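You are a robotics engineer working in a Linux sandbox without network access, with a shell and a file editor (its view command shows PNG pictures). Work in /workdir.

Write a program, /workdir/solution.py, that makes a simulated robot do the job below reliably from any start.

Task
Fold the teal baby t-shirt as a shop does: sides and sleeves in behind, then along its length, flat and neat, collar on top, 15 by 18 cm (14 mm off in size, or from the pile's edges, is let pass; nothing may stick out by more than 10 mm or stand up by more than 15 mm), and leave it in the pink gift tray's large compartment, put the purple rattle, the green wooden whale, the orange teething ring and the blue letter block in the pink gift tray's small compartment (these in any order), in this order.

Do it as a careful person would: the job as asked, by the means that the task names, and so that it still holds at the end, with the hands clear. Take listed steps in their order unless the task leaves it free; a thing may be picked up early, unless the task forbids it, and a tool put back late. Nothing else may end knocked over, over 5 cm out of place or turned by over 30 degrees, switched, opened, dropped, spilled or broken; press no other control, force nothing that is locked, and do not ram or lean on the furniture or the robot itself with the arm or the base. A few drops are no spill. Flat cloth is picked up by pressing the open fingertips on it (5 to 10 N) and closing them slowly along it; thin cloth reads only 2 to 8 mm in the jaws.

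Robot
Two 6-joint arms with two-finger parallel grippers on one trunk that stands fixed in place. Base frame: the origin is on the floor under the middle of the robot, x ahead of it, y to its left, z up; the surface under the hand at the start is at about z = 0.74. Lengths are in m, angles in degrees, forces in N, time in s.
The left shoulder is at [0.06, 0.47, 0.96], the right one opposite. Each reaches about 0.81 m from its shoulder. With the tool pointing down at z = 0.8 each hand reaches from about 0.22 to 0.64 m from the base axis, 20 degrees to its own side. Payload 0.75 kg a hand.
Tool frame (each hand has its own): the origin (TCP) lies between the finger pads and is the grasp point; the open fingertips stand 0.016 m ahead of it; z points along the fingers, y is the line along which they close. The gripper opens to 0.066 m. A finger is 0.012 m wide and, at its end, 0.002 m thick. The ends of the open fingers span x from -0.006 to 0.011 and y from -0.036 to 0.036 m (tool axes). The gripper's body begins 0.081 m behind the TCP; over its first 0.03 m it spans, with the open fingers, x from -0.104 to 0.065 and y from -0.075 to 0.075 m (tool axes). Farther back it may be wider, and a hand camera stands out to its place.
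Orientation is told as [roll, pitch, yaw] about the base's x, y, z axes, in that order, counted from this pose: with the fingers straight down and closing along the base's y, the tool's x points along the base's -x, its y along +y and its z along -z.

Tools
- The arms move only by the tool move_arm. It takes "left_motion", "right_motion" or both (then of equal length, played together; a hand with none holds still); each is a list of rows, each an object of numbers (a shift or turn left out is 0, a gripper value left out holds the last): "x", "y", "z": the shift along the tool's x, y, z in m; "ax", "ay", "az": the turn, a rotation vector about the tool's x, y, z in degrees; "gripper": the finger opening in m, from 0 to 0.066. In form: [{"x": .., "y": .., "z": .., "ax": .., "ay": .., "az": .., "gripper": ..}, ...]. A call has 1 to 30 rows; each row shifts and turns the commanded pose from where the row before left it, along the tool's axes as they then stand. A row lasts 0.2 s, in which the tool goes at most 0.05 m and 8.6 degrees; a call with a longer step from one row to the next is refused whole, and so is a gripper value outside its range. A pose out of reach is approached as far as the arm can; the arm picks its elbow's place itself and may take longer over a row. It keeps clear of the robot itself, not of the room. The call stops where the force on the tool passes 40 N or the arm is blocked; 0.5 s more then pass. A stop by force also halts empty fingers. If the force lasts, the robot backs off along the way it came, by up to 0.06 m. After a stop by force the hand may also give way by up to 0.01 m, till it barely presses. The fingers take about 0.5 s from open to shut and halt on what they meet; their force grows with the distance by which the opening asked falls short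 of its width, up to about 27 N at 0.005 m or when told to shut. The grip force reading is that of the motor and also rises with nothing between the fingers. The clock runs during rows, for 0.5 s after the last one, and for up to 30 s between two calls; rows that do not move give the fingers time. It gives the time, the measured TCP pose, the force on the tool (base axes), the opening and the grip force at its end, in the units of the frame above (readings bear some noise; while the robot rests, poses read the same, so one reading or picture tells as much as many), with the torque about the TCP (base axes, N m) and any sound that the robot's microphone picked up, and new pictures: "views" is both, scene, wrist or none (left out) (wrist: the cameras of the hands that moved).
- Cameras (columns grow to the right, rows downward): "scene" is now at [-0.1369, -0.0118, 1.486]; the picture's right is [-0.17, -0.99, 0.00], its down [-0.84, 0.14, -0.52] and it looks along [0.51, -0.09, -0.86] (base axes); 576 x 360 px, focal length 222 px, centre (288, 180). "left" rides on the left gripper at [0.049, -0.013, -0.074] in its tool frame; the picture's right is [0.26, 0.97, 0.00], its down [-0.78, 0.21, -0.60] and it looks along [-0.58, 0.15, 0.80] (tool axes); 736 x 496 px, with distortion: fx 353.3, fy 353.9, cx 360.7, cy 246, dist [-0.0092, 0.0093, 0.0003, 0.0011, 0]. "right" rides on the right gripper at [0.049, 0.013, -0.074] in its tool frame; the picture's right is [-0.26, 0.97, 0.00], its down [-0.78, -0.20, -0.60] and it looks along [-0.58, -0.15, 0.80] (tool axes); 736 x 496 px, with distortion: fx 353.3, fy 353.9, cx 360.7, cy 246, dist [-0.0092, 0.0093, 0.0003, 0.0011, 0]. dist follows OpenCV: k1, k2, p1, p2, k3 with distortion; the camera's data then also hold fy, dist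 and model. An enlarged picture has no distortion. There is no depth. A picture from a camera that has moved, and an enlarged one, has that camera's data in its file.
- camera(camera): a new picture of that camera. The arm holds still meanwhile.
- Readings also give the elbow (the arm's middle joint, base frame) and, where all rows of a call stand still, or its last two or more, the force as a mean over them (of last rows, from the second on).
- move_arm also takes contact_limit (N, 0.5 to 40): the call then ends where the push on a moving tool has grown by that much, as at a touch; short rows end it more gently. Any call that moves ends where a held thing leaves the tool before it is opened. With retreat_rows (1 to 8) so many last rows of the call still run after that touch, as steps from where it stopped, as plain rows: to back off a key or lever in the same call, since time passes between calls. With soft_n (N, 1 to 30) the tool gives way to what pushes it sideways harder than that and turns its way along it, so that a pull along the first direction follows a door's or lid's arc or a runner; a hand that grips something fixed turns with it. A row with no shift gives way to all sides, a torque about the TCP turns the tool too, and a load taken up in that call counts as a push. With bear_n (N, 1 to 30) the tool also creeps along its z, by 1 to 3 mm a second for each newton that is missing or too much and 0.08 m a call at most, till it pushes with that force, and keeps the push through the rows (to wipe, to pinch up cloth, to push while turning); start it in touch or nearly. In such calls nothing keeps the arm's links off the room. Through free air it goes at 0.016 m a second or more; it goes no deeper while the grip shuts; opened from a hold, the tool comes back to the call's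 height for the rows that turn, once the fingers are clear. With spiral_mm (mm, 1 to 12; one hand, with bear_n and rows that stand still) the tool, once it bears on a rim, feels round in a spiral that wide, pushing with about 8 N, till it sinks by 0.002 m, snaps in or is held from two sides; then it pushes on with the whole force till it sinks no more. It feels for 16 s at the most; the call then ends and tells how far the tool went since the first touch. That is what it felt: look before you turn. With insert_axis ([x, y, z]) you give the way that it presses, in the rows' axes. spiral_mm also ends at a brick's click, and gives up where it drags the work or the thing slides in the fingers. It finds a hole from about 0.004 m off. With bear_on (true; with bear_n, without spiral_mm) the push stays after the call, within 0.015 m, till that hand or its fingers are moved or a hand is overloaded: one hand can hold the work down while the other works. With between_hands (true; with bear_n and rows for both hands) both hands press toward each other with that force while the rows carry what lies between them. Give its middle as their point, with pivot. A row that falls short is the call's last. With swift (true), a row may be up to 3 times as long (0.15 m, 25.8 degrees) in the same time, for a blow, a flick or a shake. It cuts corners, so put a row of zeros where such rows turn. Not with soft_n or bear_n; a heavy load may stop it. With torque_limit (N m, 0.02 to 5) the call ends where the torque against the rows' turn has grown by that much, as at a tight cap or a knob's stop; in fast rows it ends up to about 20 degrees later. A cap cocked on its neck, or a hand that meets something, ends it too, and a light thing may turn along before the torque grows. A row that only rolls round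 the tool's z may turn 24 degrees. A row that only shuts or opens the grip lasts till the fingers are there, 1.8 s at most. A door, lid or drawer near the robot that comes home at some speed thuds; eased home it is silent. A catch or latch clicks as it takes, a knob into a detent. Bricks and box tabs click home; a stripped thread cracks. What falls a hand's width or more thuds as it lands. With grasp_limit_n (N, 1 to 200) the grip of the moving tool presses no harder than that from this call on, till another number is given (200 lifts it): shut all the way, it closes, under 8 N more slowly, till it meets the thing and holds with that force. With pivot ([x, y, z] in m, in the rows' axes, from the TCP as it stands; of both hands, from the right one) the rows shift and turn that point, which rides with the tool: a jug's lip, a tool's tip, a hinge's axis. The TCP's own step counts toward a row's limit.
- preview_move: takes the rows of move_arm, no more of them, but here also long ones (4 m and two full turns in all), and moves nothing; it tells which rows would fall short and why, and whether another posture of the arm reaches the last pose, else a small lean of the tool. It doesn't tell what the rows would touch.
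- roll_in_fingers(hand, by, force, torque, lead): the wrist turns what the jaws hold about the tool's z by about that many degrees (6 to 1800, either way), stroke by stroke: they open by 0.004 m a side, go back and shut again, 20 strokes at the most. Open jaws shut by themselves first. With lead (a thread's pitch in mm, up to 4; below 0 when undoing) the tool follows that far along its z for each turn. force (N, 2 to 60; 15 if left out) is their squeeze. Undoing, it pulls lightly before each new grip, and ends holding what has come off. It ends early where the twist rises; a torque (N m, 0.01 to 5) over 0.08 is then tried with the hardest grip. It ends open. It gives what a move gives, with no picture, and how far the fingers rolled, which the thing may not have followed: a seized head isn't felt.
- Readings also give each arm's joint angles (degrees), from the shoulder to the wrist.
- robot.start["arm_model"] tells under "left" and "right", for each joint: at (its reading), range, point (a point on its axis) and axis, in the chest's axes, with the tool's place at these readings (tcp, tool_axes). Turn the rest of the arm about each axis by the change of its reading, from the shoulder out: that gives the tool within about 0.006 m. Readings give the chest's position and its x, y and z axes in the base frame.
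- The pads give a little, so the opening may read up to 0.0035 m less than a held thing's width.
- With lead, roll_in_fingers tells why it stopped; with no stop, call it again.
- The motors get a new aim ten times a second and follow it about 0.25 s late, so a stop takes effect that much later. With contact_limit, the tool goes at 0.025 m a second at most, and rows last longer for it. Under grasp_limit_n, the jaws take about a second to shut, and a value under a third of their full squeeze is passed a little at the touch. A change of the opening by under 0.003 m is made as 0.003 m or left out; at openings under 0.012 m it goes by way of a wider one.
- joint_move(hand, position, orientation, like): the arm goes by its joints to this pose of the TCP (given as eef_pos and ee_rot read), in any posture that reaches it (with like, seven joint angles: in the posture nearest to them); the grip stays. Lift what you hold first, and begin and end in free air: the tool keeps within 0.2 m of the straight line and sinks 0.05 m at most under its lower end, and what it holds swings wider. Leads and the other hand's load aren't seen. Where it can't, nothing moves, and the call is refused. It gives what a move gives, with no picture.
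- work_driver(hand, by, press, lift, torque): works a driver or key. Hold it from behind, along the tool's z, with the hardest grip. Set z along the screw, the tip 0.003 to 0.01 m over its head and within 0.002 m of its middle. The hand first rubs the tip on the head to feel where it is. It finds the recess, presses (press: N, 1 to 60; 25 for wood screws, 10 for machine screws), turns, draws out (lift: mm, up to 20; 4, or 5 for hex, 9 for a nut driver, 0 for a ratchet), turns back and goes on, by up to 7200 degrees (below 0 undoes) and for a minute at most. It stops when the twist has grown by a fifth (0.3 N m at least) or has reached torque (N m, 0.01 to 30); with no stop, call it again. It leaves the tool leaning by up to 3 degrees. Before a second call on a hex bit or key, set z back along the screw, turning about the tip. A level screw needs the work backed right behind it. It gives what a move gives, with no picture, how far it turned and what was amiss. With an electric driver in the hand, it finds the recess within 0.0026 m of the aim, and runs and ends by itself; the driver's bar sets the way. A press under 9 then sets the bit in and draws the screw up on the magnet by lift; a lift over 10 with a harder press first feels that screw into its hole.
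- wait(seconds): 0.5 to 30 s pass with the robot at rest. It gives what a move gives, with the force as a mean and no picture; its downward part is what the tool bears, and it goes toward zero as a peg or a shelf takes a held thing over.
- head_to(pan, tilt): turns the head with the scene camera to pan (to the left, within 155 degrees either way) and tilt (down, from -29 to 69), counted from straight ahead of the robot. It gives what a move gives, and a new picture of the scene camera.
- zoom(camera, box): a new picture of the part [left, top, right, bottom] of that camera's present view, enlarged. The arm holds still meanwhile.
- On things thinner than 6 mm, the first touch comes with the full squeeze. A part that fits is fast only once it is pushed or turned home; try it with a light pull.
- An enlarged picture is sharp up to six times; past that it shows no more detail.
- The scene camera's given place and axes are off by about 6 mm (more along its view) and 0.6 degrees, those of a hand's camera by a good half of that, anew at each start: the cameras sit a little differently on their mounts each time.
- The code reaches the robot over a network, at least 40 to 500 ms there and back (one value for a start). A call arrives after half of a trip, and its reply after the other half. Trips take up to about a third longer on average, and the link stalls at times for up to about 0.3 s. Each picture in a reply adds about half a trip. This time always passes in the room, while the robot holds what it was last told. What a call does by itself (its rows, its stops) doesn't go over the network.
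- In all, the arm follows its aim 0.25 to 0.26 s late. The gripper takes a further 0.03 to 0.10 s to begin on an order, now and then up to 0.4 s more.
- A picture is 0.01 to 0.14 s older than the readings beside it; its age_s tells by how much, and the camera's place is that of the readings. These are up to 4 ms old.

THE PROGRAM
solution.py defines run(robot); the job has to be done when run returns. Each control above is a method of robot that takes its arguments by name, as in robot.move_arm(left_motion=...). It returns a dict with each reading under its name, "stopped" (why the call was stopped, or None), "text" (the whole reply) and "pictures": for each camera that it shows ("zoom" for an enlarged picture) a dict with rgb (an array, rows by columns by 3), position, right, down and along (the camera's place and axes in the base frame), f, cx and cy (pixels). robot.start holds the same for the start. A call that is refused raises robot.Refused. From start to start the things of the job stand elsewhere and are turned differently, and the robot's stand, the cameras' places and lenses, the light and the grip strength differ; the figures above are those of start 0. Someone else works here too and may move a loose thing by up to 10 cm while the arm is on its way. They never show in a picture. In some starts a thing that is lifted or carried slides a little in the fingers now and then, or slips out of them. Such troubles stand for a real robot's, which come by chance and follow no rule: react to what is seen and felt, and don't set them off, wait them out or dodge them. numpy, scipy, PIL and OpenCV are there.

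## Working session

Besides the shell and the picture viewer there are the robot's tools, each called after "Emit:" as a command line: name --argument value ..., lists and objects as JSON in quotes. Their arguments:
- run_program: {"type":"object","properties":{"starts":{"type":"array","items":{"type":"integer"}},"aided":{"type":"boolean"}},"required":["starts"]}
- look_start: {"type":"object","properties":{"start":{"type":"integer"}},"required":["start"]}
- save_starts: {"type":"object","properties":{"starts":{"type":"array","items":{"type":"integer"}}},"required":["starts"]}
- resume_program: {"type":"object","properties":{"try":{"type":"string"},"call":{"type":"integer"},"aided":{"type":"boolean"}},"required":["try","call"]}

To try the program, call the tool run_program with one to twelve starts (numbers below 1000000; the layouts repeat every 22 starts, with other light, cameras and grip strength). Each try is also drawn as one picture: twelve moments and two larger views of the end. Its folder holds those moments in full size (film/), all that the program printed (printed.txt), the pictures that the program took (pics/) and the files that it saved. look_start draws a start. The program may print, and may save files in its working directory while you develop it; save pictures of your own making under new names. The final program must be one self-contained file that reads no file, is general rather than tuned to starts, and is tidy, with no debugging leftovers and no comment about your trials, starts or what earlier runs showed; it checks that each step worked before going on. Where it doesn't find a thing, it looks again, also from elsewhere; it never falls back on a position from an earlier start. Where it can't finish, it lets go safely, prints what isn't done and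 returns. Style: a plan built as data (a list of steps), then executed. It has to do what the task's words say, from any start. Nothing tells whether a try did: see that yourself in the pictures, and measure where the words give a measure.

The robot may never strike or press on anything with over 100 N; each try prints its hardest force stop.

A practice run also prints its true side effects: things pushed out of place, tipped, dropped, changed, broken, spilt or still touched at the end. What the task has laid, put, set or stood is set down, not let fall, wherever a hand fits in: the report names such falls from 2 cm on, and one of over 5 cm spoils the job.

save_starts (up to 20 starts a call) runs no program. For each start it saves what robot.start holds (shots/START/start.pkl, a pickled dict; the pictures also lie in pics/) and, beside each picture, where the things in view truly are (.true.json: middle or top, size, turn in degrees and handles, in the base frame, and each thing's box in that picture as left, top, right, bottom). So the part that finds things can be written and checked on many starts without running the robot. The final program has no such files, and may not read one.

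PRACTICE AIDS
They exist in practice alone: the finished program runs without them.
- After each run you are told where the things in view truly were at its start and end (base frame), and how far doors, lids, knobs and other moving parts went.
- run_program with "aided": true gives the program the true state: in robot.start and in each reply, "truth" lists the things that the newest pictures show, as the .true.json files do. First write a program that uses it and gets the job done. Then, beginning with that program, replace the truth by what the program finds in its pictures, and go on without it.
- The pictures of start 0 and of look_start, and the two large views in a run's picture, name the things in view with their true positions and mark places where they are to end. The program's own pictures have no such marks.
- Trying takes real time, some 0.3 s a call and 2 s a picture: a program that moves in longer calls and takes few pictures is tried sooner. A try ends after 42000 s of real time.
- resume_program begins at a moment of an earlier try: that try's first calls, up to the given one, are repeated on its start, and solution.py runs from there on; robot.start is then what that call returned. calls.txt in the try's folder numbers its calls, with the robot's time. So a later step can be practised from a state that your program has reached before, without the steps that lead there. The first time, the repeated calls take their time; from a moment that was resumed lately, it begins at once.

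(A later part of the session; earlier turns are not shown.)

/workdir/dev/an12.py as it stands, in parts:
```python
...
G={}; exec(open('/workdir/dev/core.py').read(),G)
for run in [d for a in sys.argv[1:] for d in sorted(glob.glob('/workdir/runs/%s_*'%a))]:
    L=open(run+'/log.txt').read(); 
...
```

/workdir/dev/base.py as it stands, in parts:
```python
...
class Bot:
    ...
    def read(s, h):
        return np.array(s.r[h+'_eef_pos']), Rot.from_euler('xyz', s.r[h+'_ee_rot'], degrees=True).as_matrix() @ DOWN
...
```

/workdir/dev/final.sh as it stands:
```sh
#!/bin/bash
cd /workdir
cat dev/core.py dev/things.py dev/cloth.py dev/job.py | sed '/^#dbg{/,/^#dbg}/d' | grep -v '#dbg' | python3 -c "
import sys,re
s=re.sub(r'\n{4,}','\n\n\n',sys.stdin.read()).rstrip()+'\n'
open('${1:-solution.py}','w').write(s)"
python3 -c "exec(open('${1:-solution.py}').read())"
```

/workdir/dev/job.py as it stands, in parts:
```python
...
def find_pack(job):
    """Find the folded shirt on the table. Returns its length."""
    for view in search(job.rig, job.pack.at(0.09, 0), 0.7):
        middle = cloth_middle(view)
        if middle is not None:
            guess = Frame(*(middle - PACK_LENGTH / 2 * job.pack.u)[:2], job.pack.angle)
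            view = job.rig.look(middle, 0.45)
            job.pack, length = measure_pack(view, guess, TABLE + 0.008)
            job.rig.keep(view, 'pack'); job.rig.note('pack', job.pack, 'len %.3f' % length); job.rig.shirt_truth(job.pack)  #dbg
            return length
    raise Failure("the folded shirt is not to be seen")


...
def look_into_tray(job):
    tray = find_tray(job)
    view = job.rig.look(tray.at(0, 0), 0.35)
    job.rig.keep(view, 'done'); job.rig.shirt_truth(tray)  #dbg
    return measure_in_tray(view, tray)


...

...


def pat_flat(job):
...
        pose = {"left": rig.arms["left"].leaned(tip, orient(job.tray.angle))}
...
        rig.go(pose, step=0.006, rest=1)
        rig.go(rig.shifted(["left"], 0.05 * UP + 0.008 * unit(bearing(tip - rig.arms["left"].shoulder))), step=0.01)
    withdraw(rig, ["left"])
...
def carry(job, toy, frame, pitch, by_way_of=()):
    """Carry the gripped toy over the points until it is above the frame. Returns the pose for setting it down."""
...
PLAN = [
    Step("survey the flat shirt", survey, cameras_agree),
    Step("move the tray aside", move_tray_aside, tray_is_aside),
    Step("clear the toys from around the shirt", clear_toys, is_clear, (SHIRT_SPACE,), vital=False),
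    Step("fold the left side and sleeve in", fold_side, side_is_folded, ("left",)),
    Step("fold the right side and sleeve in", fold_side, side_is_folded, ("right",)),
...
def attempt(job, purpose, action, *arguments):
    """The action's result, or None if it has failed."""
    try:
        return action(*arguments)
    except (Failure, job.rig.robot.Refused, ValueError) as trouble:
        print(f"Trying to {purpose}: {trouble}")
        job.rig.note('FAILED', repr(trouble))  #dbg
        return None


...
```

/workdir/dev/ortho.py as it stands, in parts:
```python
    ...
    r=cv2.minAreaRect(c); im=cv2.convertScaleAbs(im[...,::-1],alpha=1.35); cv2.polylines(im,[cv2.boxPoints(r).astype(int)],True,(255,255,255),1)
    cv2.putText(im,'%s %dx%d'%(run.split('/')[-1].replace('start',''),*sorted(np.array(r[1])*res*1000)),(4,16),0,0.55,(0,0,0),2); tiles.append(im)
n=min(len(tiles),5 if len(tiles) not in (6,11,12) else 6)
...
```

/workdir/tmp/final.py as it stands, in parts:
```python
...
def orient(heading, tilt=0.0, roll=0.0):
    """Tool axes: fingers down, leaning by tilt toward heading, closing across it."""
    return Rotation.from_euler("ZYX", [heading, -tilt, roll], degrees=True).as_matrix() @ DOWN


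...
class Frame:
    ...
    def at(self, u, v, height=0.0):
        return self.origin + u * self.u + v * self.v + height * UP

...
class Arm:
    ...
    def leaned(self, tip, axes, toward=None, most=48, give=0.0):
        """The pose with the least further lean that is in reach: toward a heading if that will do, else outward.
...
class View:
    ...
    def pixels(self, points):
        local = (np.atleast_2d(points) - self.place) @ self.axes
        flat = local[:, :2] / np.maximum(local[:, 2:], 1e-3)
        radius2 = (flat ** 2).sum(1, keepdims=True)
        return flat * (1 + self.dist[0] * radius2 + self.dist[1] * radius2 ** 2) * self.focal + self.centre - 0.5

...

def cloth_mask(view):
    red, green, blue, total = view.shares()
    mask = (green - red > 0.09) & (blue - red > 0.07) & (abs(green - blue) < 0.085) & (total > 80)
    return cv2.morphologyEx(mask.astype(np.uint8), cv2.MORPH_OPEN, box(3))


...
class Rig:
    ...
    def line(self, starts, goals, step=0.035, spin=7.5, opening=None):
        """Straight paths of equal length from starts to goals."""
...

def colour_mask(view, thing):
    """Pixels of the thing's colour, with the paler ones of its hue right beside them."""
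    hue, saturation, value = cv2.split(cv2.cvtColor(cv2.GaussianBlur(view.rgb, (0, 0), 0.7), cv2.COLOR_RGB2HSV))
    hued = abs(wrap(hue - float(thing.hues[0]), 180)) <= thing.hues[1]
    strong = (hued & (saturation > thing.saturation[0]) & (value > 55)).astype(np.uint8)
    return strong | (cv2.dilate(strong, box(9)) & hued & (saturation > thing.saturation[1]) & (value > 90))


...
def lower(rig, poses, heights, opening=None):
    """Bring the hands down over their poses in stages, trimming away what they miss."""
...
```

View /workdir/tmp/a.png

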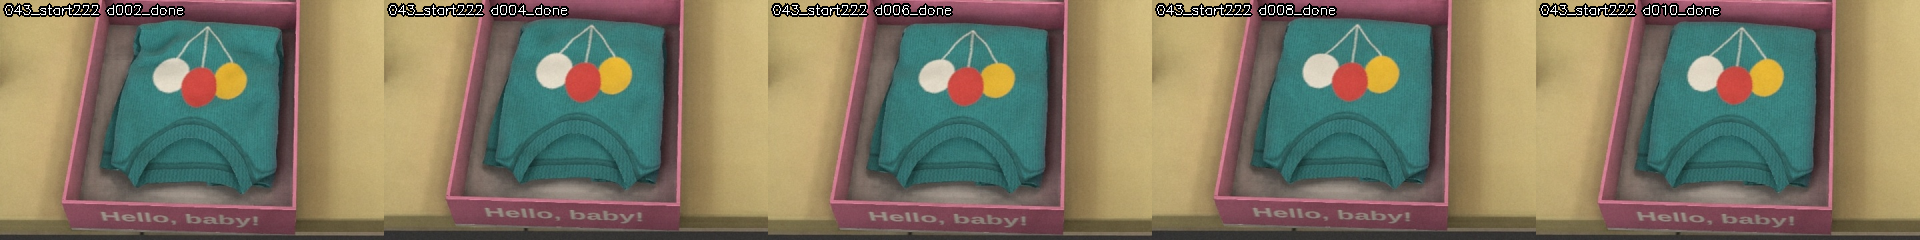

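```bash
cd /workdir && python3 - <<'E'
s=open('dev/job.py').read()
def rep(a,b):
    global s
    assert s.count(a)==1,(s.count(a),a)
    s=s.replace(a,b)
rep('''def pat_flat(job):
    """Press out the dents that the fingers have left in the corners of the pack's folded end."""
    rig, (u, v) = job.rig, look_into_tray(job)[1]
    for side in (1, -1):
        tip = job.tray.at(min(u + 0.045, 0.08), np.clip(v + 0.04 * side, -0.055, 0.055), 0.017)
        pose = {"left": rig.arms["left"].leaned(tip, orient(job.tray.angle))}
        lower(rig, pose, [0.05, 0.03], 0.035)
''','''PATS = [(0.025, 0.045, 0.013), (0.025, -0.045, 0.013), (0.055, -0.05, 0.011), (0.055, 0.05, 0.011)]    # from the print


def pat_flat(job):
    """Press out the dents and the air that the fingers have left in the pack's folded end."""
    rig, middle = job.rig, look_into_tray(job)[1]
    for *offset, height in PATS:
        tip = job.tray.at(*np.clip(middle + offset, (0, -0.06), (0.085, 0.06)), height)
        pose = {"left": rig.arms["left"].leaned(tip, orient(job.tray.angle))}
        lower(rig, pose, [0.05, 0.03], 0.025)
''')
open('dev/job.py','w').write(s)
E
dev/final.sh tmp/final.py && awk 'length>120' tmp/final.py; sed -n '/^# ---- the shirt/,/^# ---- the toys/p' tmp/final.py | sed -n '/^def look_into_tray/,$p'
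```

```text
def look_into_tray(job):
    tray = find_tray(job)
    view = job.rig.look(tray.at(0, 0), 0.35)
    return measure_in_tray(view, tray)


def lies_in_tray(job):
    """Whether the shirt lies within the large compartment with its front, and so its collar, on top."""
    outline, _ = look_into_tray(job)
    return outline[:, 0].min() > -0.1 and inside(outline, LARGE).min() > -0.03


NEAT = 0.083    # a layer that reaches farther from the middle of the pack sticks out


def bulges(job):
    """For each hand's side of the shirt in the tray: how far it reaches from the middle and where (u, middle's v)."""
    outline, middle = look_into_tray(job)
    u, v = outline[outline[:, 0] < middle[0] + 0.03].T
    reaches = {hand: SIDE[hand] * (v - middle[1]) for hand in HANDS}
    return {hand: (reach.max(), u[reach > reach.max() - 0.003].mean(), middle[1]) for hand, reach in reaches.items()}


def square_up(job):
    """Push the layers of the pack into line from both sides, the farther the more one of them sticks out.

    One finger of each hand slides down inside the tray's wall, while the other stays outside."""
    rig, found, gap = job.rig, bulges(job), 0.054
    reach, u, middle = max(found.values())
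    tray, middle = job.tray, middle + (found["left"][0] - found["right"][0]) / 4

    def poses(half, height, centre=0.0):
        return {hand: rig.arms[hand].level(
            tray.at(np.clip(u, -0.055, -0.01), centre + SIDE[hand] * (half + gap / 2), height), tray.angle)
            for hand in HANDS}

    lower(rig, poses(0.082, 0.04), [0.04, 0.025], gap)
    rig.go(poses(0.082, 0.04), poses(0.091, 0.032), poses(0.091, 0.011), step=0.006)
    rig.settle(HANDS, 0.002, (0, 0, 1), 2)
    rig.go(poses(np.clip(0.06 - (reach - NEAT) - 0.003 * job.attempt, 0.054, 0.062), 0.011, middle), step=0.005)
    rig.settle(HANDS, 0.002, (1, 1, 0), 1)
    rig.go(poses(0.084, 0.016), step=0.006)
    rig.go({hand: (tip + 0.01 * unit(bearing(tip - rig.arms[hand].shoulder)), axes)
            for hand, (tip, axes) in poses(0.084, 0.045).items()}, poses(0.084, 0.1), step=0.01)
    withdraw(rig, HANDS)


def is_neat(job):
    return all(reach < NEAT for reach, *_ in bulges(job).values())


PATS = [(0.025, 0.045, 0.013), (0.025, -0.045, 0.013), (0.055, -0.05, 0.011), (0.055, 0.05, 0.011)]    # from the print


def pat_flat(job):
    """Press out the dents and the air that the fingers have left in the pack's folded end."""
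    rig, middle = job.rig, look_into_tray(job)[1]
    for *offset, height in PATS:
        tip = job.tray.at(*np.clip(middle + offset, (0, -0.06), (0.085, 0.06)), height)
        pose = {"left": rig.arms["left"].leaned(tip, orient(job.tray.angle))}
        lower(rig, pose, [0.05, 0.03], 0.025)
        rig.go(pose, step=0.006, rest=1)
        rig.go(rig.shifted(["left"], 0.05 * UP + 0.008 * unit(bearing(tip - rig.arms["left"].shoulder))), step=0.01)
    withdraw(rig, ["left"])


# ---- the toys
```

```bash
cd /workdir && python3 - <<'E'
s=open('dev/core.py').read()
if not s.startswith('"""'):
    s='''"""Fold a baby t-shirt as a shop does, lay it in the gift tray's large compartment and put four toys in the small one.

The job is the list PLAN at the end of this file. Each of its steps is done, checked in a picture and, if need be,
done again.
"""
'''+s
open('dev/core.py','w').write(s)
s=open('dev/job.py').read()
s=s.replace("except (Failure, job.rig.robot.Refused, ValueError) as trouble:","except (Failure, job.rig.robot.Refused, ValueError, cv2.error) as trouble:")
open('dev/job.py','w').write(s)
E
dev/final.sh && awk 'length>120' solution.py; grep -n "dbg\|truth\|pickle\|open(" solution.py; wc -l solution.py; head -14 solution.py; sed -n '/^# -* the plan/,$p' solution.py; cp solution.py dev/final_044.py; python3 -c "print([n%22 for n in (1100,3015,6418,12227,27166,88019,198042,440021,682003,968011)])"
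```

```text
1532 solution.py
"""Fold a baby t-shirt as a shop does, lay it in the gift tray's large compartment and put four toys in the small one.

The job is the list PLAN at the end of this file. Each of its steps is done, checked in a picture and, if need be,
done again.
"""
import re
from dataclasses import dataclass, field
from itertools import product

import cv2
import numpy as np
from scipy.optimize import least_squares
from scipy.spatial.transform import Rotation

# ---------------------------------------------------------------- the plan

@dataclass
class Step:
    purpose: str
    action: object
    check: object           # looks whether the action has worked
    arguments: tuple = ()
    vital: bool = True      # the later steps build on it
    always: bool = False    # it is done even after a vital step has failed


PLAN = [
    Step("survey the flat shirt", survey, cameras_agree),
    Step("move the tray aside", move_tray_aside, tray_is_aside),
    Step("clear the toys from around the shirt", clear_toys, is_clear, (SHIRT_SPACE,), vital=False),
    Step("fold the left side and sleeve in", fold_side, side_is_folded, ("left",)),
    Step("fold the right side and sleeve in", fold_side, side_is_folded, ("right",)),
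    Step("fold the shirt along its length", fold_length, is_a_pack),
    Step("lay the shirt in the large compartment, collar on top", lay_in, lies_in_tray),
    Step("square up the pack", square_up, is_neat, vital=False),
    Step("clear the toys from the tray's way", clear_toys, is_clear, (TRAY_SPACE,), vital=False),
    Step("bring the tray to the toys", bring_tray_to_toys, tray_is_by_toys),
    Step("pat the pack flat", pat_flat, lies_in_tray, vital=False),
    *[Step(f"put the {toy.name} in the small compartment", stow, is_set_down, (toy,), vital=False) for toy in TOYS],
    Step("make sure that all toys are in", stow_missing, all_stowed, vital=False),
    Step("put the tray back", return_tray, tray_is_home, always=True),
]


def let_go(rig):
    """Take what the hands hold back the way it came, open them and take them away."""
    if any(map(rig.holds, HANDS)) and rig.trail:
        rig.go(*rig.trail[::-1], may_stop=True)
    working = [hand for hand in HANDS if rig.where(hand)[0][2] < 0.95 or abs(rig.where(hand)[0][1]) < 0.4]
    for hand in working:
        if rig.arms[hand].shut:
            rig.jaws([hand], [min(OPEN, rig.opening(hand) + 0.016)] * 2, grasp_limit_n=200, may_stop=True)
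    if working:
        withdraw(rig, working)


def attempt(job, purpose, action, *arguments):
    """The action's result, or None if it has failed."""
    try:
        return action(*arguments)
    except (Failure, job.rig.robot.Refused, ValueError, cv2.error) as trouble:
        print(f"Trying to {purpose}: {trouble}")
        return None


def carry_out(job, step):
    """Do a step and check it, afresh where it has not worked. Returns whether it is done."""
    for job.attempt in range(ATTEMPTS):
        attempt(job, step.purpose, step.action, job, *step.arguments)
        attempt(job, "take the hands away", let_go, job.rig)
        if attempt(job, "check the step", step.check, job, *step.arguments):
            return True
        print(f"Not yet done: {step.purpose}")
    return False


def run(robot):
    job, undone = Job(Rig(robot)), []
    for step in PLAN:
        blocked = any(earlier.vital for earlier in undone) and not step.always
        if blocked or not carry_out(job, step):
            undone.append(step)
    print("Not done: " + "; ".join(step.purpose for step in undone) if undone else "All steps are done.")
[0, 1, 16, 17, 18, 19, 20, 21, 3, 11]
```

Emit:
run_program --starts '[1100,3015,6418,12227,27166,88019,198042,440021,682003,968011]'

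```text
start 1100: the program ran to its end; ended at 455 s after 371 calls; force stops 0; side effects: none; picture: runs/044_start1100/film.png
truly, at the start (base frame, m): pink gift tray's large compartment top [0.475, -0.369, 0.744], turned -80.0 degrees; teal baby t-shirt middle [0.445, 0.018, 0.742], its own corners (two of the hem, then the upper outer ends) [[0.269, -0.125, 0.742], [0.256, 0.144, 0.745], [0.522, 0.231, 0.743], [0.542, -0.186, 0.743]], the middle of its top edge [0.605, 0.026, 0.742], 100% lying open; purple rattle middle [0.339, 0.403, 0.756], turned 14.0 degrees; pink gift tray's small compartment top [0.639, -0.341, 0.744], turned -80.0 degrees; green wooden whale middle [0.646, 0.297, 0.75], turned -63.0 degrees; orange teething ring middle [0.413, 0.234, 0.748], turned 60.0 degrees; blue letter block middle [0.432, 0.336, 0.758], turned -48.0 degrees
truly, at the end (base frame, m): pink gift tray's large compartment top [0.479, -0.369, 0.744], turned -79.0 degrees; teal baby t-shirt middle [0.499, -0.367, 0.756], its own corners (two of the hem, then the upper outer ends) [[0.422, -0.399, 0.755], [0.409, -0.366, 0.752], [0.491, -0.417, 0.762], [0.473, -0.314, 0.753]], the middle of its top edge [0.411, -0.38, 0.756], 27% lying open; purple rattle middle [0.656, -0.402, 0.76], turned 10.0 degrees; pink gift tray's small compartment top [0.643, -0.338, 0.744], turned -79.0 degrees; green wooden whale middle [0.632, -0.36, 0.754], turned 17.0 degrees; orange teething ring middle [0.609, -0.303, 0.752], turned 100.0 degrees; blue letter block middle [0.664, -0.288, 0.762], turned 11.0 degrees; pink gift tray middle [0.536, -0.358, 0.765], turned -79.0 degrees; blue marble box middle [0.34, -0.755, 0.758], turned -85.0 degrees; green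 puzzle box middle [0.44, -0.755, 0.758], turned -93.0 degrees
All steps are done.

start 3015: the program ran to its end; ended at 608 s after 396 calls; force stops 0; side effects: none; picture: runs/044_start3015/film.png
truly, at the start (base frame, m): pink gift tray's large compartment top [0.423, -0.335, 0.744], turned -97.0 degrees; teal baby t-shirt middle [0.382, 0.014, 0.742], its own corners (two of the hem, then the upper outer ends) [[0.208, -0.132, 0.742], [0.191, 0.137, 0.745], [0.456, 0.228, 0.743], [0.482, -0.189, 0.743]], the middle of its top edge [0.542, 0.024, 0.742], 100% lying open; purple rattle middle [0.27, 0.326, 0.756], turned -88.0 degrees; pink gift tray's small compartment top [0.588, -0.356, 0.744], turned -97.0 degrees; green wooden whale middle [0.506, 0.343, 0.75], turned 159.0 degrees; orange teething ring middle [0.347, 0.274, 0.748], turned 103.0 degrees; blue letter block middle [0.479, 0.502, 0.758], turned 92.0 degrees
truly, at the end (base frame, m): pink gift tray's large compartment top [0.419, -0.336, 0.744], turned -96.0 degrees; teal baby t-shirt middle [0.433, -0.337, 0.755], its own corners (two of the hem, then the upper outer ends) [[0.345, -0.351, 0.753], [0.342, -0.305, 0.754], [0.414, -0.382, 0.761], [0.418, -0.283, 0.753]], the middle of its top edge [0.35, -0.318, 0.753], 27% lying open; purple rattle middle [0.577, -0.419, 0.76], turned -7.0 degrees; pink gift tray's small compartment top [0.585, -0.353, 0.744], turned -96.0 degrees; green wooden whale middle [0.608, -0.373, 0.754], turned -177.0 degrees; orange teething ring middle [0.58, -0.31, 0.752], turned 125.0 degrees; blue letter block middle [0.626, -0.308, 0.762], turned 83.0 degrees; pink gift tray middle [0.477, -0.342, 0.765], turned -96.0 degrees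; green puzzle box middle [0.34, -0.755, 0.758], turned -93.0 degrees; blue marble box middle [0.24, -0.755, 0.758], turned -85.0 degrees; orange jacks box middle [0.44, -0.765, 0.755], turned -83.0 degrees
All steps are done.

start 6418: the program ran to its end; ended at 624 s after 384 calls; force stops 0; side effects: none; picture: runs/044_start6418/film.png
truly, at the start (base frame, m): pink gift tray's large compartment top [0.46, -0.307, 0.744], turned -83.0 degrees; teal baby t-shirt middle [0.457, 0.075, 0.742], its own corners (two of the hem, then the upper outer ends) [[0.274, -0.059, 0.742], [0.275, 0.21, 0.745], [0.545, 0.284, 0.743], [0.544, -0.134, 0.743]], the middle of its top edge [0.617, 0.074, 0.742], 100% lying open; purple rattle middle [0.286, 0.327, 0.756], turned 103.0 degrees; pink gift tray's small compartment top [0.626, -0.287, 0.744], turned -83.0 degrees; green wooden whale middle [0.585, 0.291, 0.75], turned -78.0 degrees; orange teething ring middle [0.406, 0.321, 0.748], turned 100.0 degrees; blue letter block middle [0.253, 0.442, 0.758], turned 146.0 degrees
truly, at the end (base frame, m): pink gift tray's large compartment top [0.46, -0.309, 0.744], turned -82.0 degrees; teal baby t-shirt middle [0.475, -0.305, 0.755], its own corners (two of the hem, then the upper outer ends) [[0.397, -0.338, 0.754], [0.378, -0.298, 0.753], [0.473, -0.356, 0.76], [0.446, -0.259, 0.754]], the middle of its top edge [0.393, -0.318, 0.752], 26% lying open; purple rattle middle [0.635, -0.349, 0.76], turned -174.0 degrees; pink gift tray's small compartment top [0.625, -0.285, 0.744], turned -82.0 degrees; green wooden whale middle [0.615, -0.304, 0.754], turned 9.0 degrees; orange teething ring middle [0.593, -0.241, 0.752], turned 139.0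 degrees; blue letter block middle [0.647, -0.234, 0.762], turned -172.0 degrees; blue marble box middle [0.29, -0.705, 0.758], turned -85.0 degrees; green puzzle box middle [0.39, -0.705, 0.758], turned -93.0 degrees; pink gift tray middle [0.518, -0.301, 0.765], turned -82.0 degrees; orange jacks box middle [0.49, -0.715, 0.755], turned -83.0 degrees; red domino box middle [0.295, -0.825, 0.757], turned -87.0 degrees; yellow crayon box middle [0.395, -0.825, 0.751], turned -94.0 degrees
All steps are done.

start 12227: the program ran to its end; ended at 577 s after 415 calls; force stops 0; side effects: none; picture: runs/044_start12227/film.png
truly, at the start (base frame, m): pink gift tray's large compartment top [0.414, -0.291, 0.744], turned -88.0 degrees; teal baby t-shirt middle [0.381, 0.067, 0.742], its own corners (two of the hem, then the upper outer ends) [[0.19, -0.056, 0.742], [0.207, 0.212, 0.744], [0.481, 0.27, 0.743], [0.455, -0.147, 0.743]], the middle of its top edge [0.541, 0.057, 0.742], 100% lying open; purple rattle middle [0.334, 0.328, 0.756], turned 6.0 degrees; pink gift tray's small compartment top [0.58, -0.286, 0.744], turned -88.0 degrees; green wooden whale middle [0.614, 0.355, 0.75], turned -125.0 degrees; orange teething ring middle [0.547, 0.234, 0.748], turned -157.0 degrees; blue letter block middle [0.478, 0.441, 0.758], turned -83.0 degrees; pink gift tray middle [0.472, -0.289, 0.765], turned -88.0 degrees
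truly, at the end (base frame, m): pink gift tray's large compartment top [0.413, -0.296, 0.744], turned -87.0 degrees; teal baby t-shirt middle [0.428, -0.306, 0.756], its own corners (two of the hem, then the upper outer ends) [[0.349, -0.329, 0.751], [0.359, -0.277, 0.757], [0.413, -0.358, 0.757], [0.408, -0.248, 0.753]], the middle of its top edge [0.339, -0.318, 0.749], 26% lying open; purple rattle middle [0.581, -0.352, 0.76], turned 3.0 degrees; pink gift tray's small compartment top [0.579, -0.286, 0.744], turned -87.0 degrees; green wooden whale middle [0.586, -0.3, 0.754], turned -172.0 degrees; orange teething ring middle [0.549, -0.245, 0.752], turned -107.0 degrees; blue letter block middle [0.607, -0.238, 0.762], turned -87.0 degrees; pink gift tray middle [0.471, -0.292, 0.765], turned -87.0 degrees; green puzzle box middle [0.34, -0.705, 0.758], turned -93.0 degrees; blue marble box middle [0.24, -0.705, 0.758], turned -85.0 degrees; orange jacks box middle [0.44, -0.715, 0.755], turned -83.0 degrees; red domino box middle [0.245, -0.825, 0.757], turned -87.0 degrees; yellow crayon box middle [0.345, -0.825, 0.751], turned -94.0 degrees
Not yet done: square up the pack
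All steps are done.

start 27166: the program ran to its end; ended at 573 s after 436 calls; force stops 0; side effects: none; picture: runs/044_start27166/film.png
truly, at the start (base frame, m): pink gift tray's large compartment top [0.354, -0.32, 0.744], turned -90.0 degrees; teal baby t-shirt middle [0.457, 0.067, 0.742], its own corners (two of the hem, then the upper outer ends) [[0.275, -0.069, 0.742], [0.274, 0.2, 0.744], [0.543, 0.276, 0.743], [0.546, -0.142, 0.743]], the middle of its top edge [0.617, 0.068, 0.742], 100% lying open; purple rattle middle [0.266, 0.363, 0.756], turned -81.0 degrees; pink gift tray's small compartment top [0.521, -0.321, 0.744], turned -90.0 degrees; green wooden whale middle [0.532, 0.34, 0.75], turned -61.0 degrees; orange teething ring middle [0.437, 0.326, 0.748], turned 159.0 degrees; blue letter block middle [0.364, 0.496, 0.758], turned 36.0 degrees; pink gift tray middle [0.412, -0.32, 0.765], turned -90.0 degrees
truly, at the end (base frame, m): pink gift tray's large compartment top [0.348, -0.322, 0.744], turned -89.0 degrees; teal baby t-shirt middle [0.372, -0.32, 0.755], its own corners (two of the hem, then the upper outer ends) [[0.287, -0.354, 0.752], [0.288, -0.295, 0.753], [0.37, -0.343, 0.755], [0.362, -0.273, 0.755]], the middle of its top edge [0.282, -0.323, 0.75], 29% lying open; purple rattle middle [0.515, -0.383, 0.76], turned 1.0 degrees; pink gift tray's small compartment top [0.515, -0.319, 0.744], turned -89.0 degrees; green wooden whale middle [0.499, -0.338, 0.754], turned 1.0 degrees; orange teething ring middle [0.487, -0.276, 0.752], turned 175.0 degrees; blue letter block middle [0.546, -0.272, 0.762], turned 2.0 degrees; pink gift tray middle [0.406, -0.321, 0.765], turned -89.0 degrees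; blue marble box middle [0.29, -0.705, 0.758], turned -85.0 degrees; green puzzle box middle [0.39, -0.705, 0.758], turned -93.0 degrees; orange jacks box middle [0.49, -0.715, 0.755], turned -83.0 degrees; red domino box middle [0.295, -0.825, 0.757], turned -87.0 degrees; yellow crayon box middle [0.395, -0.825, 0.751], turned -94.0 degrees
Trying to fold the left side and sleeve in: the right hand holds no cloth
Not yet done: fold the left side and sleeve in
Trying to fold the left side and sleeve in: the right hand holds no cloth
Not yet done: fold the left side and sleeve in
All steps are done.

start 88019: the program ran to its end; ended at 542 s after 372 calls; force stops 0; side effects: none; picture: runs/044_start88019/film.png
truly, at the start (base frame, m): pink gift tray's large compartment top [0.451, -0.336, 0.744], turned -92.0 degrees; teal baby t-shirt middle [0.464, 0.03, 0.742], its own corners (two of the hem, then the upper outer ends) [[0.281, -0.105, 0.742], [0.282, 0.164, 0.745], [0.552, 0.239, 0.743], [0.551, -0.179, 0.743]], the middle of its top edge [0.624, 0.03, 0.742], 100% lying open; purple rattle middle [0.428, 0.377, 0.756], turned -168.0 degrees; pink gift tray's small compartment top [0.618, -0.341, 0.744], turned -92.0 degrees; green wooden whale middle [0.598, 0.302, 0.75], turned 18.0 degrees; orange teething ring middle [0.457, 0.296, 0.748], turned 174.0 degrees; blue letter block middle [0.413, 0.457, 0.758], turned 29.0 degrees; pink gift tray middle [0.51, -0.338, 0.765], turned -92.0 degrees
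truly, at the end (base frame, m): pink gift tray's large compartment top [0.451, -0.339, 0.744], turned -91.0 degrees; teal baby t-shirt middle [0.472, -0.336, 0.756], its own corners (two of the hem, then the upper outer ends) [[0.393, -0.352, 0.753], [0.389, -0.319, 0.755], [0.448, -0.384, 0.762], [0.449, -0.288, 0.756]], the middle of its top edge [0.384, -0.33, 0.757], 26% lying open; purple rattle middle [0.616, -0.407, 0.76], turned 177.0 degrees; pink gift tray's small compartment top [0.618, -0.342, 0.744], turned -91.0 degrees; green wooden whale middle [0.606, -0.357, 0.754], turned 2.0 degrees; orange teething ring middle [0.591, -0.293, 0.752], turned -155.0 degrees; blue letter block middle [0.647, -0.293, 0.762], turned 0.0 degrees; pink gift tray middle [0.51, -0.34, 0.765], turned -91.0 degrees; blue marble box middle [0.34, -0.755, 0.758], turned -85.0 degrees; green puzzle box middle [0.44, -0.755, 0.758], turned -93.0 degrees
All steps are done.

start 198042: the program ran to its end; ended at 485 s after 386 calls; force stops 0; side effects: none; picture: runs/044_start198042/film.png
truly, at the start (base frame, m): pink gift tray's large compartment top [0.459, -0.365, 0.744], turned -80.0 degrees; teal baby t-shirt middle [0.425, 0.047, 0.742], its own corners (two of the hem, then the upper outer ends) [[0.243, -0.088, 0.742], [0.242, 0.181, 0.745], [0.512, 0.256, 0.743], [0.513, -0.162, 0.743]], the middle of its top edge [0.585, 0.047, 0.742], 100% lying open; purple rattle middle [0.355, 0.336, 0.756], turned -110.0 degrees; pink gift tray's small compartment top [0.623, -0.336, 0.744], turned -80.0 degrees; green wooden whale middle [0.689, 0.338, 0.75], turned -13.0 degrees; orange teething ring middle [0.568, 0.304, 0.748], turned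 -52.0 degrees; blue letter block middle [0.447, 0.427, 0.758], turned -73.0 degrees; pink gift tray middle [0.516, -0.355, 0.765], turned -80.0 degrees
truly, at the end (base frame, m): pink gift tray's large compartment top [0.46, -0.366, 0.744], turned -79.0 degrees; teal baby t-shirt middle [0.48, -0.367, 0.756], its own corners (two of the hem, then the upper outer ends) [[0.408, -0.408, 0.754], [0.391, -0.375, 0.753], [0.481, -0.411, 0.759], [0.447, -0.328, 0.753]], the middle of its top edge [0.395, -0.384, 0.754], 27% lying open; purple rattle middle [0.632, -0.393, 0.76], turned 11.0 degrees; pink gift tray's small compartment top [0.624, -0.334, 0.744], turned -79.0 degrees; green wooden whale middle [0.607, -0.349, 0.754], turned 14.0 degrees; orange teething ring middle [0.585, -0.284, 0.752], turned -23.0 degrees; blue letter block middle [0.638, -0.275, 0.762], turned -77.0 degrees; pink gift tray middle [0.517, -0.355, 0.765], turned -79.0 degrees; blue marble box middle [0.34, -0.755, 0.758], turned -85.0 degrees; green puzzle box middle [0.44, -0.755, 0.758], turned -93.0 degrees
All steps are done.

start 440021: the program ran to its end; ended at 554 s after 380 calls; force stops 0; side effects: none; picture: runs/044_start440021/film.png
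truly, at the start (base frame, m): pink gift tray's large compartment top [0.346, -0.301, 0.744], turned -100.0 degrees; teal baby t-shirt middle [0.474, 0.089, 0.742], its own corners (two of the hem, then the upper outer ends) [[0.306, -0.063, 0.742], [0.279, 0.204, 0.745], [0.539, 0.306, 0.743], [0.582, -0.11, 0.743]], the middle of its top edge [0.634, 0.106, 0.742], 100% lying open; purple rattle middle [0.257, 0.405, 0.756], turned -107.0 degrees; pink gift tray's small compartment top [0.51, -0.329, 0.744], turned -100.0 degrees; green wooden whale middle [0.694, 0.279, 0.75], turned 26.0 degrees; orange teething ring middle [0.392, 0.294, 0.748], turned -143.0 degrees; blue letter block middle [0.492, 0.398, 0.758], turned -83.0 degrees; pink gift tray middle [0.404, -0.311, 0.765], turned -100.0 degrees
truly, at the end (base frame, m): pink gift tray's large compartment top [0.345, -0.303, 0.744], turned -99.0 degrees; teal baby t-shirt middle [0.361, -0.311, 0.756], its own corners (two of the hem, then the upper outer ends) [[0.283, -0.318, 0.751], [0.287, -0.272, 0.752], [0.342, -0.365, 0.761], [0.372, -0.276, 0.753]], the middle of its top edge [0.269, -0.319, 0.752], 26% lying open; purple rattle middle [0.497, -0.39, 0.76], turned -11.0 degrees; pink gift tray's small compartment top [0.51, -0.329, 0.744], turned -99.0 degrees; green wooden whale middle [0.491, -0.347, 0.754], turned 3.0 degrees; orange teething ring middle [0.491, -0.283, 0.752], turned -120.0 degrees; blue letter block middle [0.545, -0.289, 0.762], turned -99.0 degrees; pink gift tray middle [0.403, -0.312, 0.765], turned -99.0 degrees; blue marble box middle [0.29, -0.705, 0.758], turned -85.0 degrees; green puzzle box middle [0.39, -0.705, 0.758], turned -93.0 degrees; orange jacks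 box middle [0.49, -0.715, 0.755], turned -83.0 degrees; red domino box middle [0.295, -0.825, 0.757], turned -87.0 degrees; yellow crayon box middle [0.395, -0.825, 0.751], turned -94.0 degrees
All steps are done.

start 682003: the program ran to its end; ended at 546 s after 387 calls; force stops 0; side effects: none; picture: runs/044_start682003/film.png
truly, at the start (base frame, m): pink gift tray's large compartment top [0.445, -0.353, 0.744], turned -101.0 degrees; teal baby t-shirt middle [0.45, 0.045, 0.742], its own corners (two of the hem, then the upper outer ends) [[0.263, -0.083, 0.742], [0.273, 0.186, 0.745], [0.545, 0.25, 0.743], [0.53, -0.168, 0.743]], the middle of its top edge [0.61, 0.039, 0.742], 100% lying open; purple rattle middle [0.383, 0.471, 0.756], turned 67.0 degrees; pink gift tray's small compartment top [0.608, -0.386, 0.744], turned -101.0 degrees; green wooden whale middle [0.536, 0.299, 0.75], turned -32.0 degrees; orange teething ring middle [0.386, 0.292, 0.748], turned -120.0 degrees; blue letter block middle [0.549, 0.408, 0.758], turned 83.0 degrees
truly, at the end (base frame, m): pink gift tray's large compartment top [0.446, -0.353, 0.744], turned -100.0 degrees; teal baby t-shirt middle [0.462, -0.359, 0.755], its own corners (two of the hem, then the upper outer ends) [[0.383, -0.375, 0.752], [0.39, -0.313, 0.751], [0.429, -0.406, 0.76], [0.448, -0.307, 0.753]], the middle of its top edge [0.37, -0.336, 0.746], 28% lying open; purple rattle middle [0.6, -0.447, 0.76], turned -12.0 degrees; pink gift tray's small compartment top [0.61, -0.382, 0.744], turned -100.0 degrees; green wooden whale middle [0.593, -0.386, 0.754], turned -7.0 degrees; orange teething ring middle [0.589, -0.319, 0.752], turned -100.0 degrees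; blue letter block middle [0.647, -0.328, 0.762], turned 84.0 degrees; pink gift tray middle [0.504, -0.363, 0.765], turned -100.0 degrees; blue marble box middle [0.34, -0.755, 0.758], turned -85.0 degrees; green puzzle box middle [0.44, -0.755, 0.758], turned -93.0 degrees
All steps are done.

start 968011: the program ran to its end; ended at 577 s after 398 calls; force stops 0; side effects: none; picture: runs/044_start968011/film.png
truly, at the start (base frame, m): pink gift tray's large compartment top [0.379, -0.327, 0.744], turned -106.0 degrees; teal baby t-shirt middle [0.39, 0.026, 0.742], its own corners (two of the hem, then the upper outer ends) [[0.204, -0.104, 0.742], [0.211, 0.165, 0.745], [0.483, 0.232, 0.743], [0.471, -0.186, 0.743]], the middle of its top edge [0.55, 0.021, 0.742], 100% lying open; purple rattle middle [0.359, 0.379, 0.756], turned 83.0 degrees; pink gift tray's small compartment top [0.538, -0.374, 0.744], turned -106.0 degrees; green wooden whale middle [0.492, 0.427, 0.75], turned 133.0 degrees; orange teething ring middle [0.432, 0.322, 0.748], turned -74.0 degrees; blue letter block middle [0.355, 0.479, 0.758], turned 140.0 degrees
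truly, at the end (base frame, m): pink gift tray's large compartment top [0.376, -0.33, 0.744], turned -105.0 degrees; teal baby t-shirt middle [0.402, -0.338, 0.755], its own corners (two of the hem, then the upper outer ends) [[0.309, -0.331, 0.754], [0.322, -0.288, 0.752], [0.372, -0.387, 0.758], [0.405, -0.285, 0.755]], the middle of its top edge [0.322, -0.31, 0.755], 26% lying open; purple rattle middle [0.519, -0.434, 0.76], turned 165.0 degrees; pink gift tray's small compartment top [0.537, -0.372, 0.744], turned -105.0 degrees; green wooden whale middle [0.541, -0.389, 0.754], turned 167.0 degrees; orange teething ring middle [0.521, -0.315, 0.752], turned -58.0 degrees; blue letter block middle [0.569, -0.326, 0.762], turned 167.0 degrees; pink gift tray middle [0.432, -0.345, 0.765], turned -105.0 degrees; green puzzle box middle [0.34, -0.755, 0.758], turned -93.0 degrees; blue marble box middle [0.24, -0.755, 0.758], turned -85.0 degrees; orange jacks box middle [0.44, -0.765, 0.755], turned -83.0 degrees
All steps are done.
```

```bash
cd /workdir; d=runs/044_start27166; ls $d $d/film; ls $d/pics | wc -l; ls $d/pics | tail -8; cat $(ls $d/pics/*.json | tail -1); tail -5 $d/calls.txt | cut -c1-200; python3 -c "
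from PIL import Image; import glob
for f in sorted(glob.glob('$d/film/*.png'))[-3:]: print(f, Image.open(f).size)"
```

```text
runs/044_start27166:
calls.txt
film
film.png
pics
printed.txt
solution.py

runs/044_start27166/film:
00_0s.png
01_19s.png
02_44s.png
03_78s.png
04_101s.png
05_136s.png
06_181s.png
07_226s.png
08_286s.png
09_379s.png
10_469s.png
11_573s.png
306
468_zoom.json
468_zoom.png
471_zoom.json
471_zoom.png
479_zoom.json
479_zoom.png
480_zoom.json
480_zoom.png
{"position": [-0.1282, -0.0, 1.4949], "right": [0.0004, -1.0, 0.0], "down": [-0.7872, -0.0003, -0.6167], "along": [0.6167, 0.0003, -0.7872], "f": 756.8, "cx": 23.7, "cy": 152.4, "age_s": 0.038}432 569.4 s move_arm
433 571.0 s move_arm
434 572.4 s move_arm
435 572.5 s zoom
436 572.6 s zoom
runs/044_start27166/film/09_379s.png (640, 400)
runs/044_start27166/film/10_469s.png (640, 400)
runs/044_start27166/film/11_573s.png (640, 400)
```

View /workdir/runs/044_start27166/film.png

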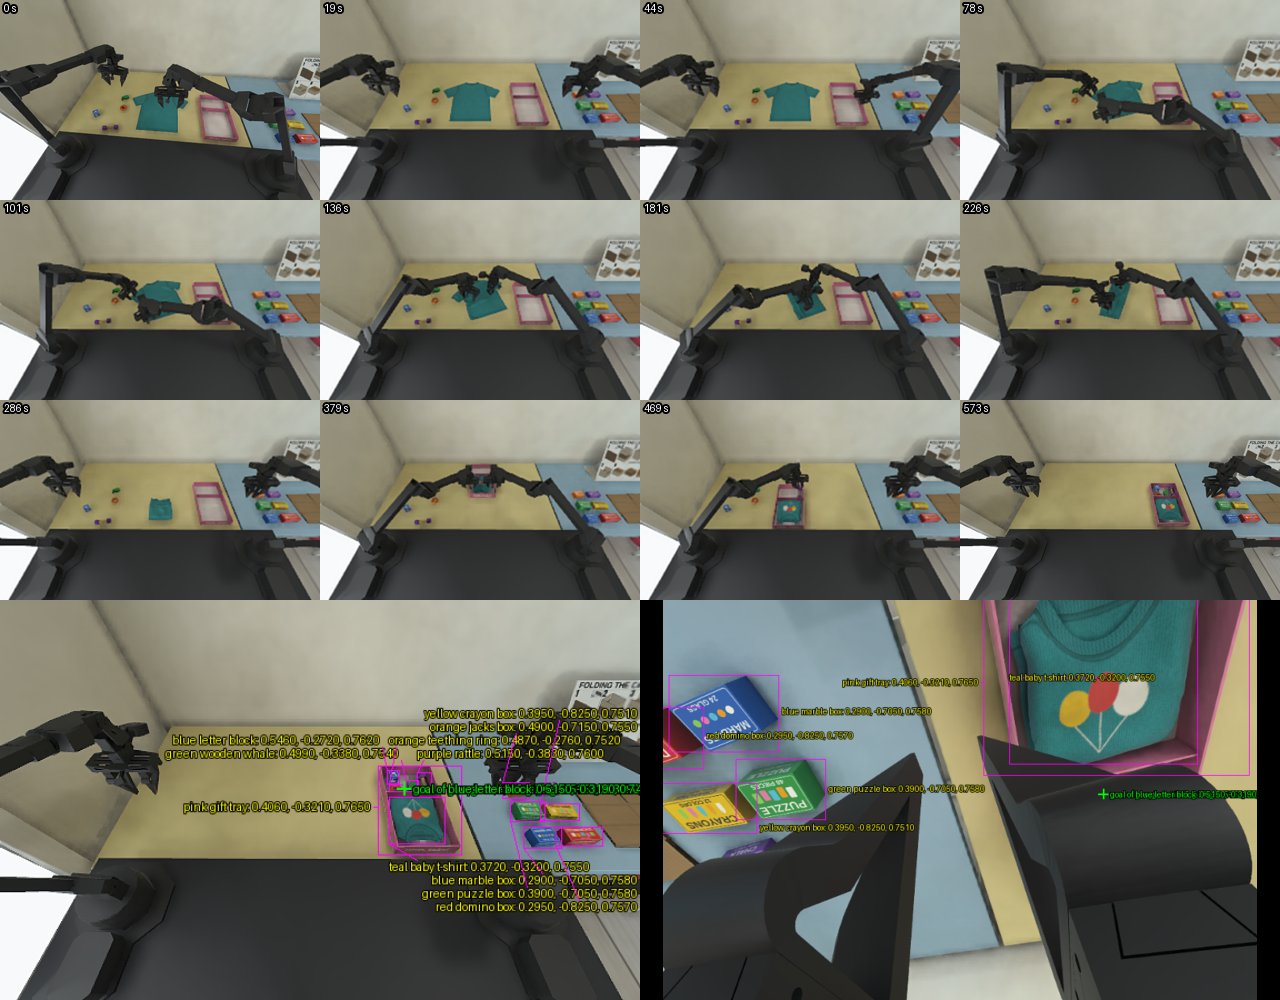

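```bash
cd /workdir && cat > dev/judge.py <<'E'
import sys, glob, json, cv2, numpy as np
G={}; exec(open('/workdir/dev/final_044.py').read(),G)
def load(f):
    j=json.load(open(f[:-4]+'.json')); j['rgb']=cv2.imread(f)[...,::-1].copy(); return G['View'](j)
def pack_view(run):
    for f in sorted(glob.glob(run+'/pics/*_zoom.png'))[::-1]:
        w=load(f); m=G['cloth_mask'](w)
        if m.mean()>0.12 and not m[-3:].any() and not m[:3].any() and G['colour_mask'](w,G['TRAY']).mean()>0.03: return f,w
tiles=[]
for run in [d for a in sys.argv[1:] for d in sorted(glob.glob('/workdir/runs/%s_*'%a if '_' not in a else '/workdir/runs/'+a),key=lambda d:int(d.split('start')[-1]))]:
    f,w=pack_view(run); c=G['cloth_middle'](w); res=0.0006
    fr=G['Frame'](c[0]-0.015,c[1],0)
    u=np.arange(0.125,-0.125,-res); v=np.arange(0.11,-0.11,-res); U,V=np.meshgrid(u,v,indexing='ij')
    h=np.interp(U,[-0.09,-0.05,0.0,0.1],[0.012,0.018,0.024,0.024])
    px=w.pixels(fr.carry(np.c_[U.ravel(),V.ravel(),h.ravel()])).astype(np.float32).reshape(*U.shape,2)
    im=cv2.remap(w.rgb,px[...,0],px[...,1],cv2.INTER_CUBIC); W=type('V',(),{'rgb':im,'shares':G['View'].shares})()
    m=G['cloth_mask'](W); cs=cv2.findContours(m,cv2.RETR_EXTERNAL,cv2.CHAIN_APPROX_NONE)[0]; c=max(cs,key=cv2.contourArea)
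    r=cv2.minAreaRect(c); im=cv2.convertScaleAbs(im[...,::-1],alpha=190/np.percentile(im[...,1][m>0],95)); cv2.polylines(im,[cv2.boxPoints(r).astype(int)],True,(255,255,255),1)
    t='%s %dx%d'%(run.split('start')[-1],*sorted(np.array(r[1])*res*1000)); print(t,f.split('/')[-1],end='; ')
    cv2.putText(im,t,(4,16),0,0.55,(0,0,0),2); cv2.line(im,(330,405),(347,405),(0,0,0),2); tiles.append(im)
n=min(len(tiles),5)
while len(tiles)%n: tiles.append(0*tiles[0])
cv2.imwrite('/workdir/tmp/a.png',np.vstack([np.hstack(tiles[i:i+n]) for i in range(0,len(tiles),n)]))
E
python3 dev/judge.py 044
```

```text
1100 147x174 279_zoom.png; 3015 147x171 304_zoom.png; 6418 149x175 298_zoom.png; 12227 143x179 328_zoom.png; 27166 158x179 353_zoom.png; 88019 148x178 281_zoom.png; 198042 147x170 300_zoom.png; 440021 144x177 293_zoom.png; 682003 149x183 301_zoom.png; 968011 146x171 312_zoom.png; 
```

View /workdir/tmp/a.png

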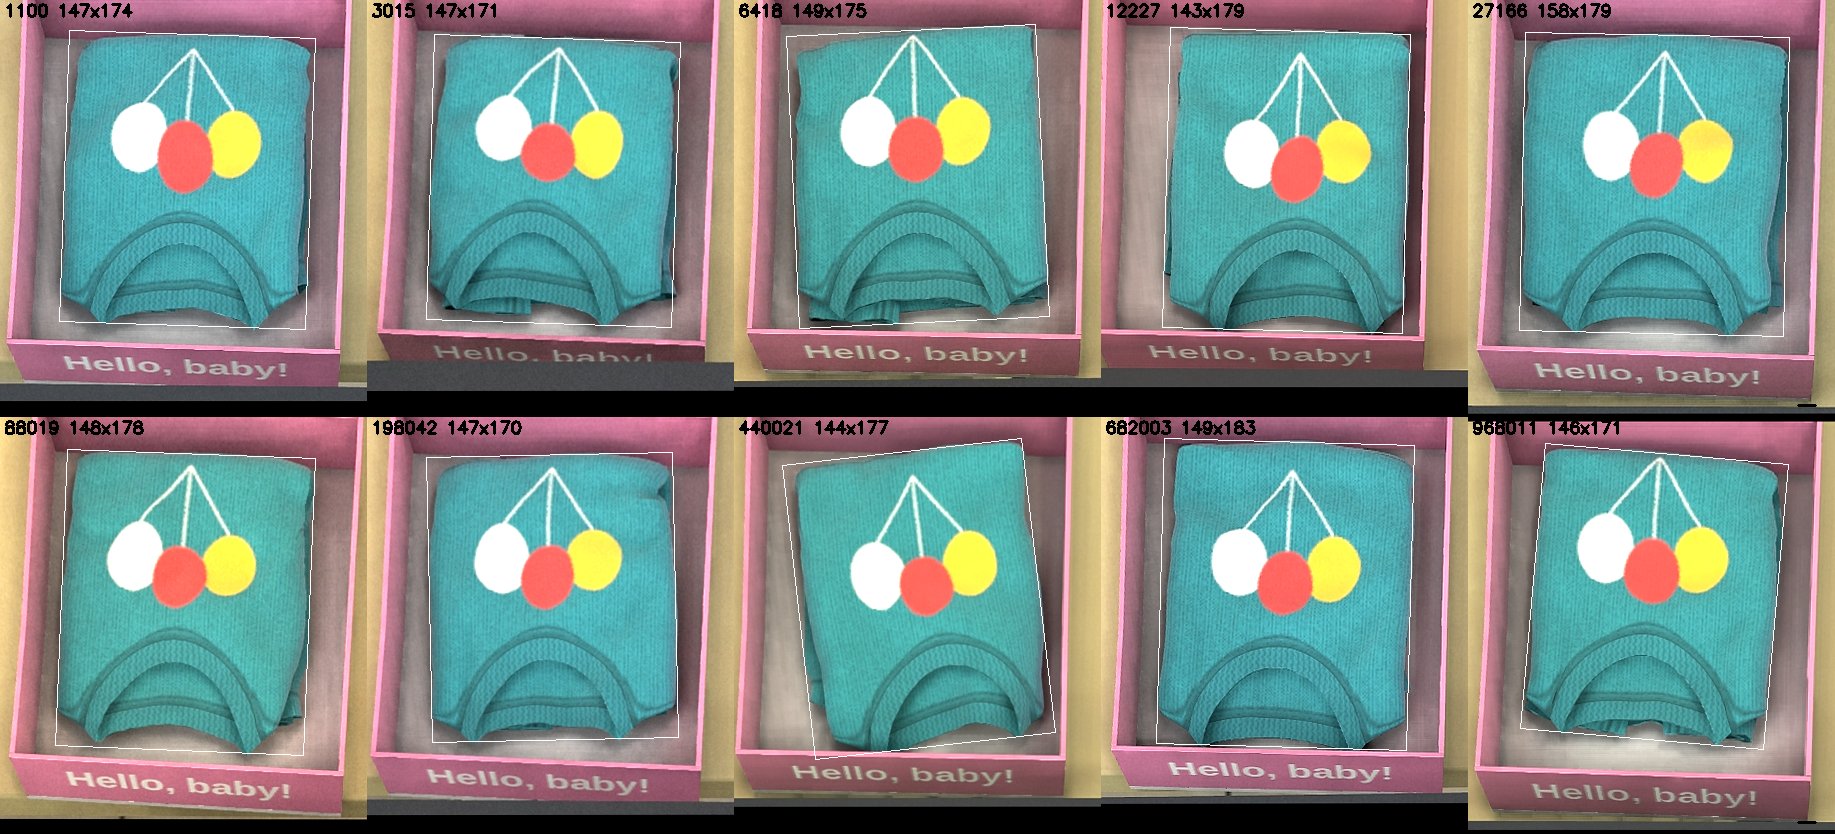

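```bash
cd /workdir && d=runs/044_start27166; ls $d/pics/*zoom.png | sed 's/.*\///; s/_zoom.png//' | head -40 | tr '\n' ' '; echo; sed -n 40,135p $d/calls.txt | awk '{printf "%s:%s:%s ", $1,$2,substr($4,1,4)}'; python3 dev/judge.py 041 >/dev/null; python3 dev/judge.py 041
```

```text
003 004 032 033 035 038 048 049 050 051 052 053 054 055 056 057 059 060 061 062 063 064 065 066 067 082 087 100 101 106 119 120 134 139 147 157 158 172 173 178 
40:51.3:zoom 41:51.4:zoom 42:51.6:zoom 43:51.7:zoom 44:51.9:zoom 45:52.1:zoom 46:52.3:zoom 47:52.4:zoom 48:52.5:zoom 49:52.6:zoom 50:53.5:move 51:53.5:zoom 52:53.7:zoom 53:53.9:zoom 54:54.1:zoom 55:54.3:zoom 56:54.4:zoom 57:54.5:zoom 58:54.6:zoom 59:54.8:zoom 60:58.7:move 61:59.6:move 62:60.4:move 63:62.0:move 64:63.2:move 65:65.6:move 66:66.6:move 67:68.0:move 68:69.7:move 69:71.0:move 70:74.0:move 71:74.1:zoom 72:78.4:move 73:79.4:move 74:80.4:move 75:80.5:zoom 76:82.2:move 77:84.5:move 78:85.8:move 79:87.2:move 80:88.4:move 81:89.6:move 82:91.3:move 83:92.7:move 84:95.3:move 85:95.4:zoom 86:95.5:zoom 87:99.9:move 88:101.1:move 89:102.1:move 90:102.1:zoom 91:103.6:move 92:104.6:move 93:111.8:move 94:113.0:move 95:114.4:move 96:115.6:move 97:117.6:move 98:119.4:move 99:120.8:move 100:123.5:move 101:123.6:zoom 102:123.8:zoom 103:127.7:move 104:128.7:move 105:129.5:move 106:131.1:move 107:132.3:move 108:133.5:move 109:134.5:move 110:135.8:move 111:137.4:move 112:138.8:move 113:141.8:move 114:141.9:zoom 115:146.3:move 116:147.3:move 117:148.3:move 118:148.4:zoom 119:149.9:move 120:150.9:move 121:153.3:move 122:154.9:move 123:155.8:move 124:160.1:move 125:160.1:zoom 126:161.2:move 127:162.4:move 128:168.4:move 129:170.0:move 130:171.4:move 131:174.6:move 132:175.3:join 133:176.2:join 134:176.2:zoom 135:176.4:zoom 222 153x174 334_zoom.png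; 224 150x171 303_zoom.png; 227 146x181 324_zoom.png; 229 156x180 299_zoom.png; 230 153x173 313_zoom.png; 232 148x184 359_zoom.png; 233 148x173 300_zoom.png; 235 143x177 308_zoom.png; 
```

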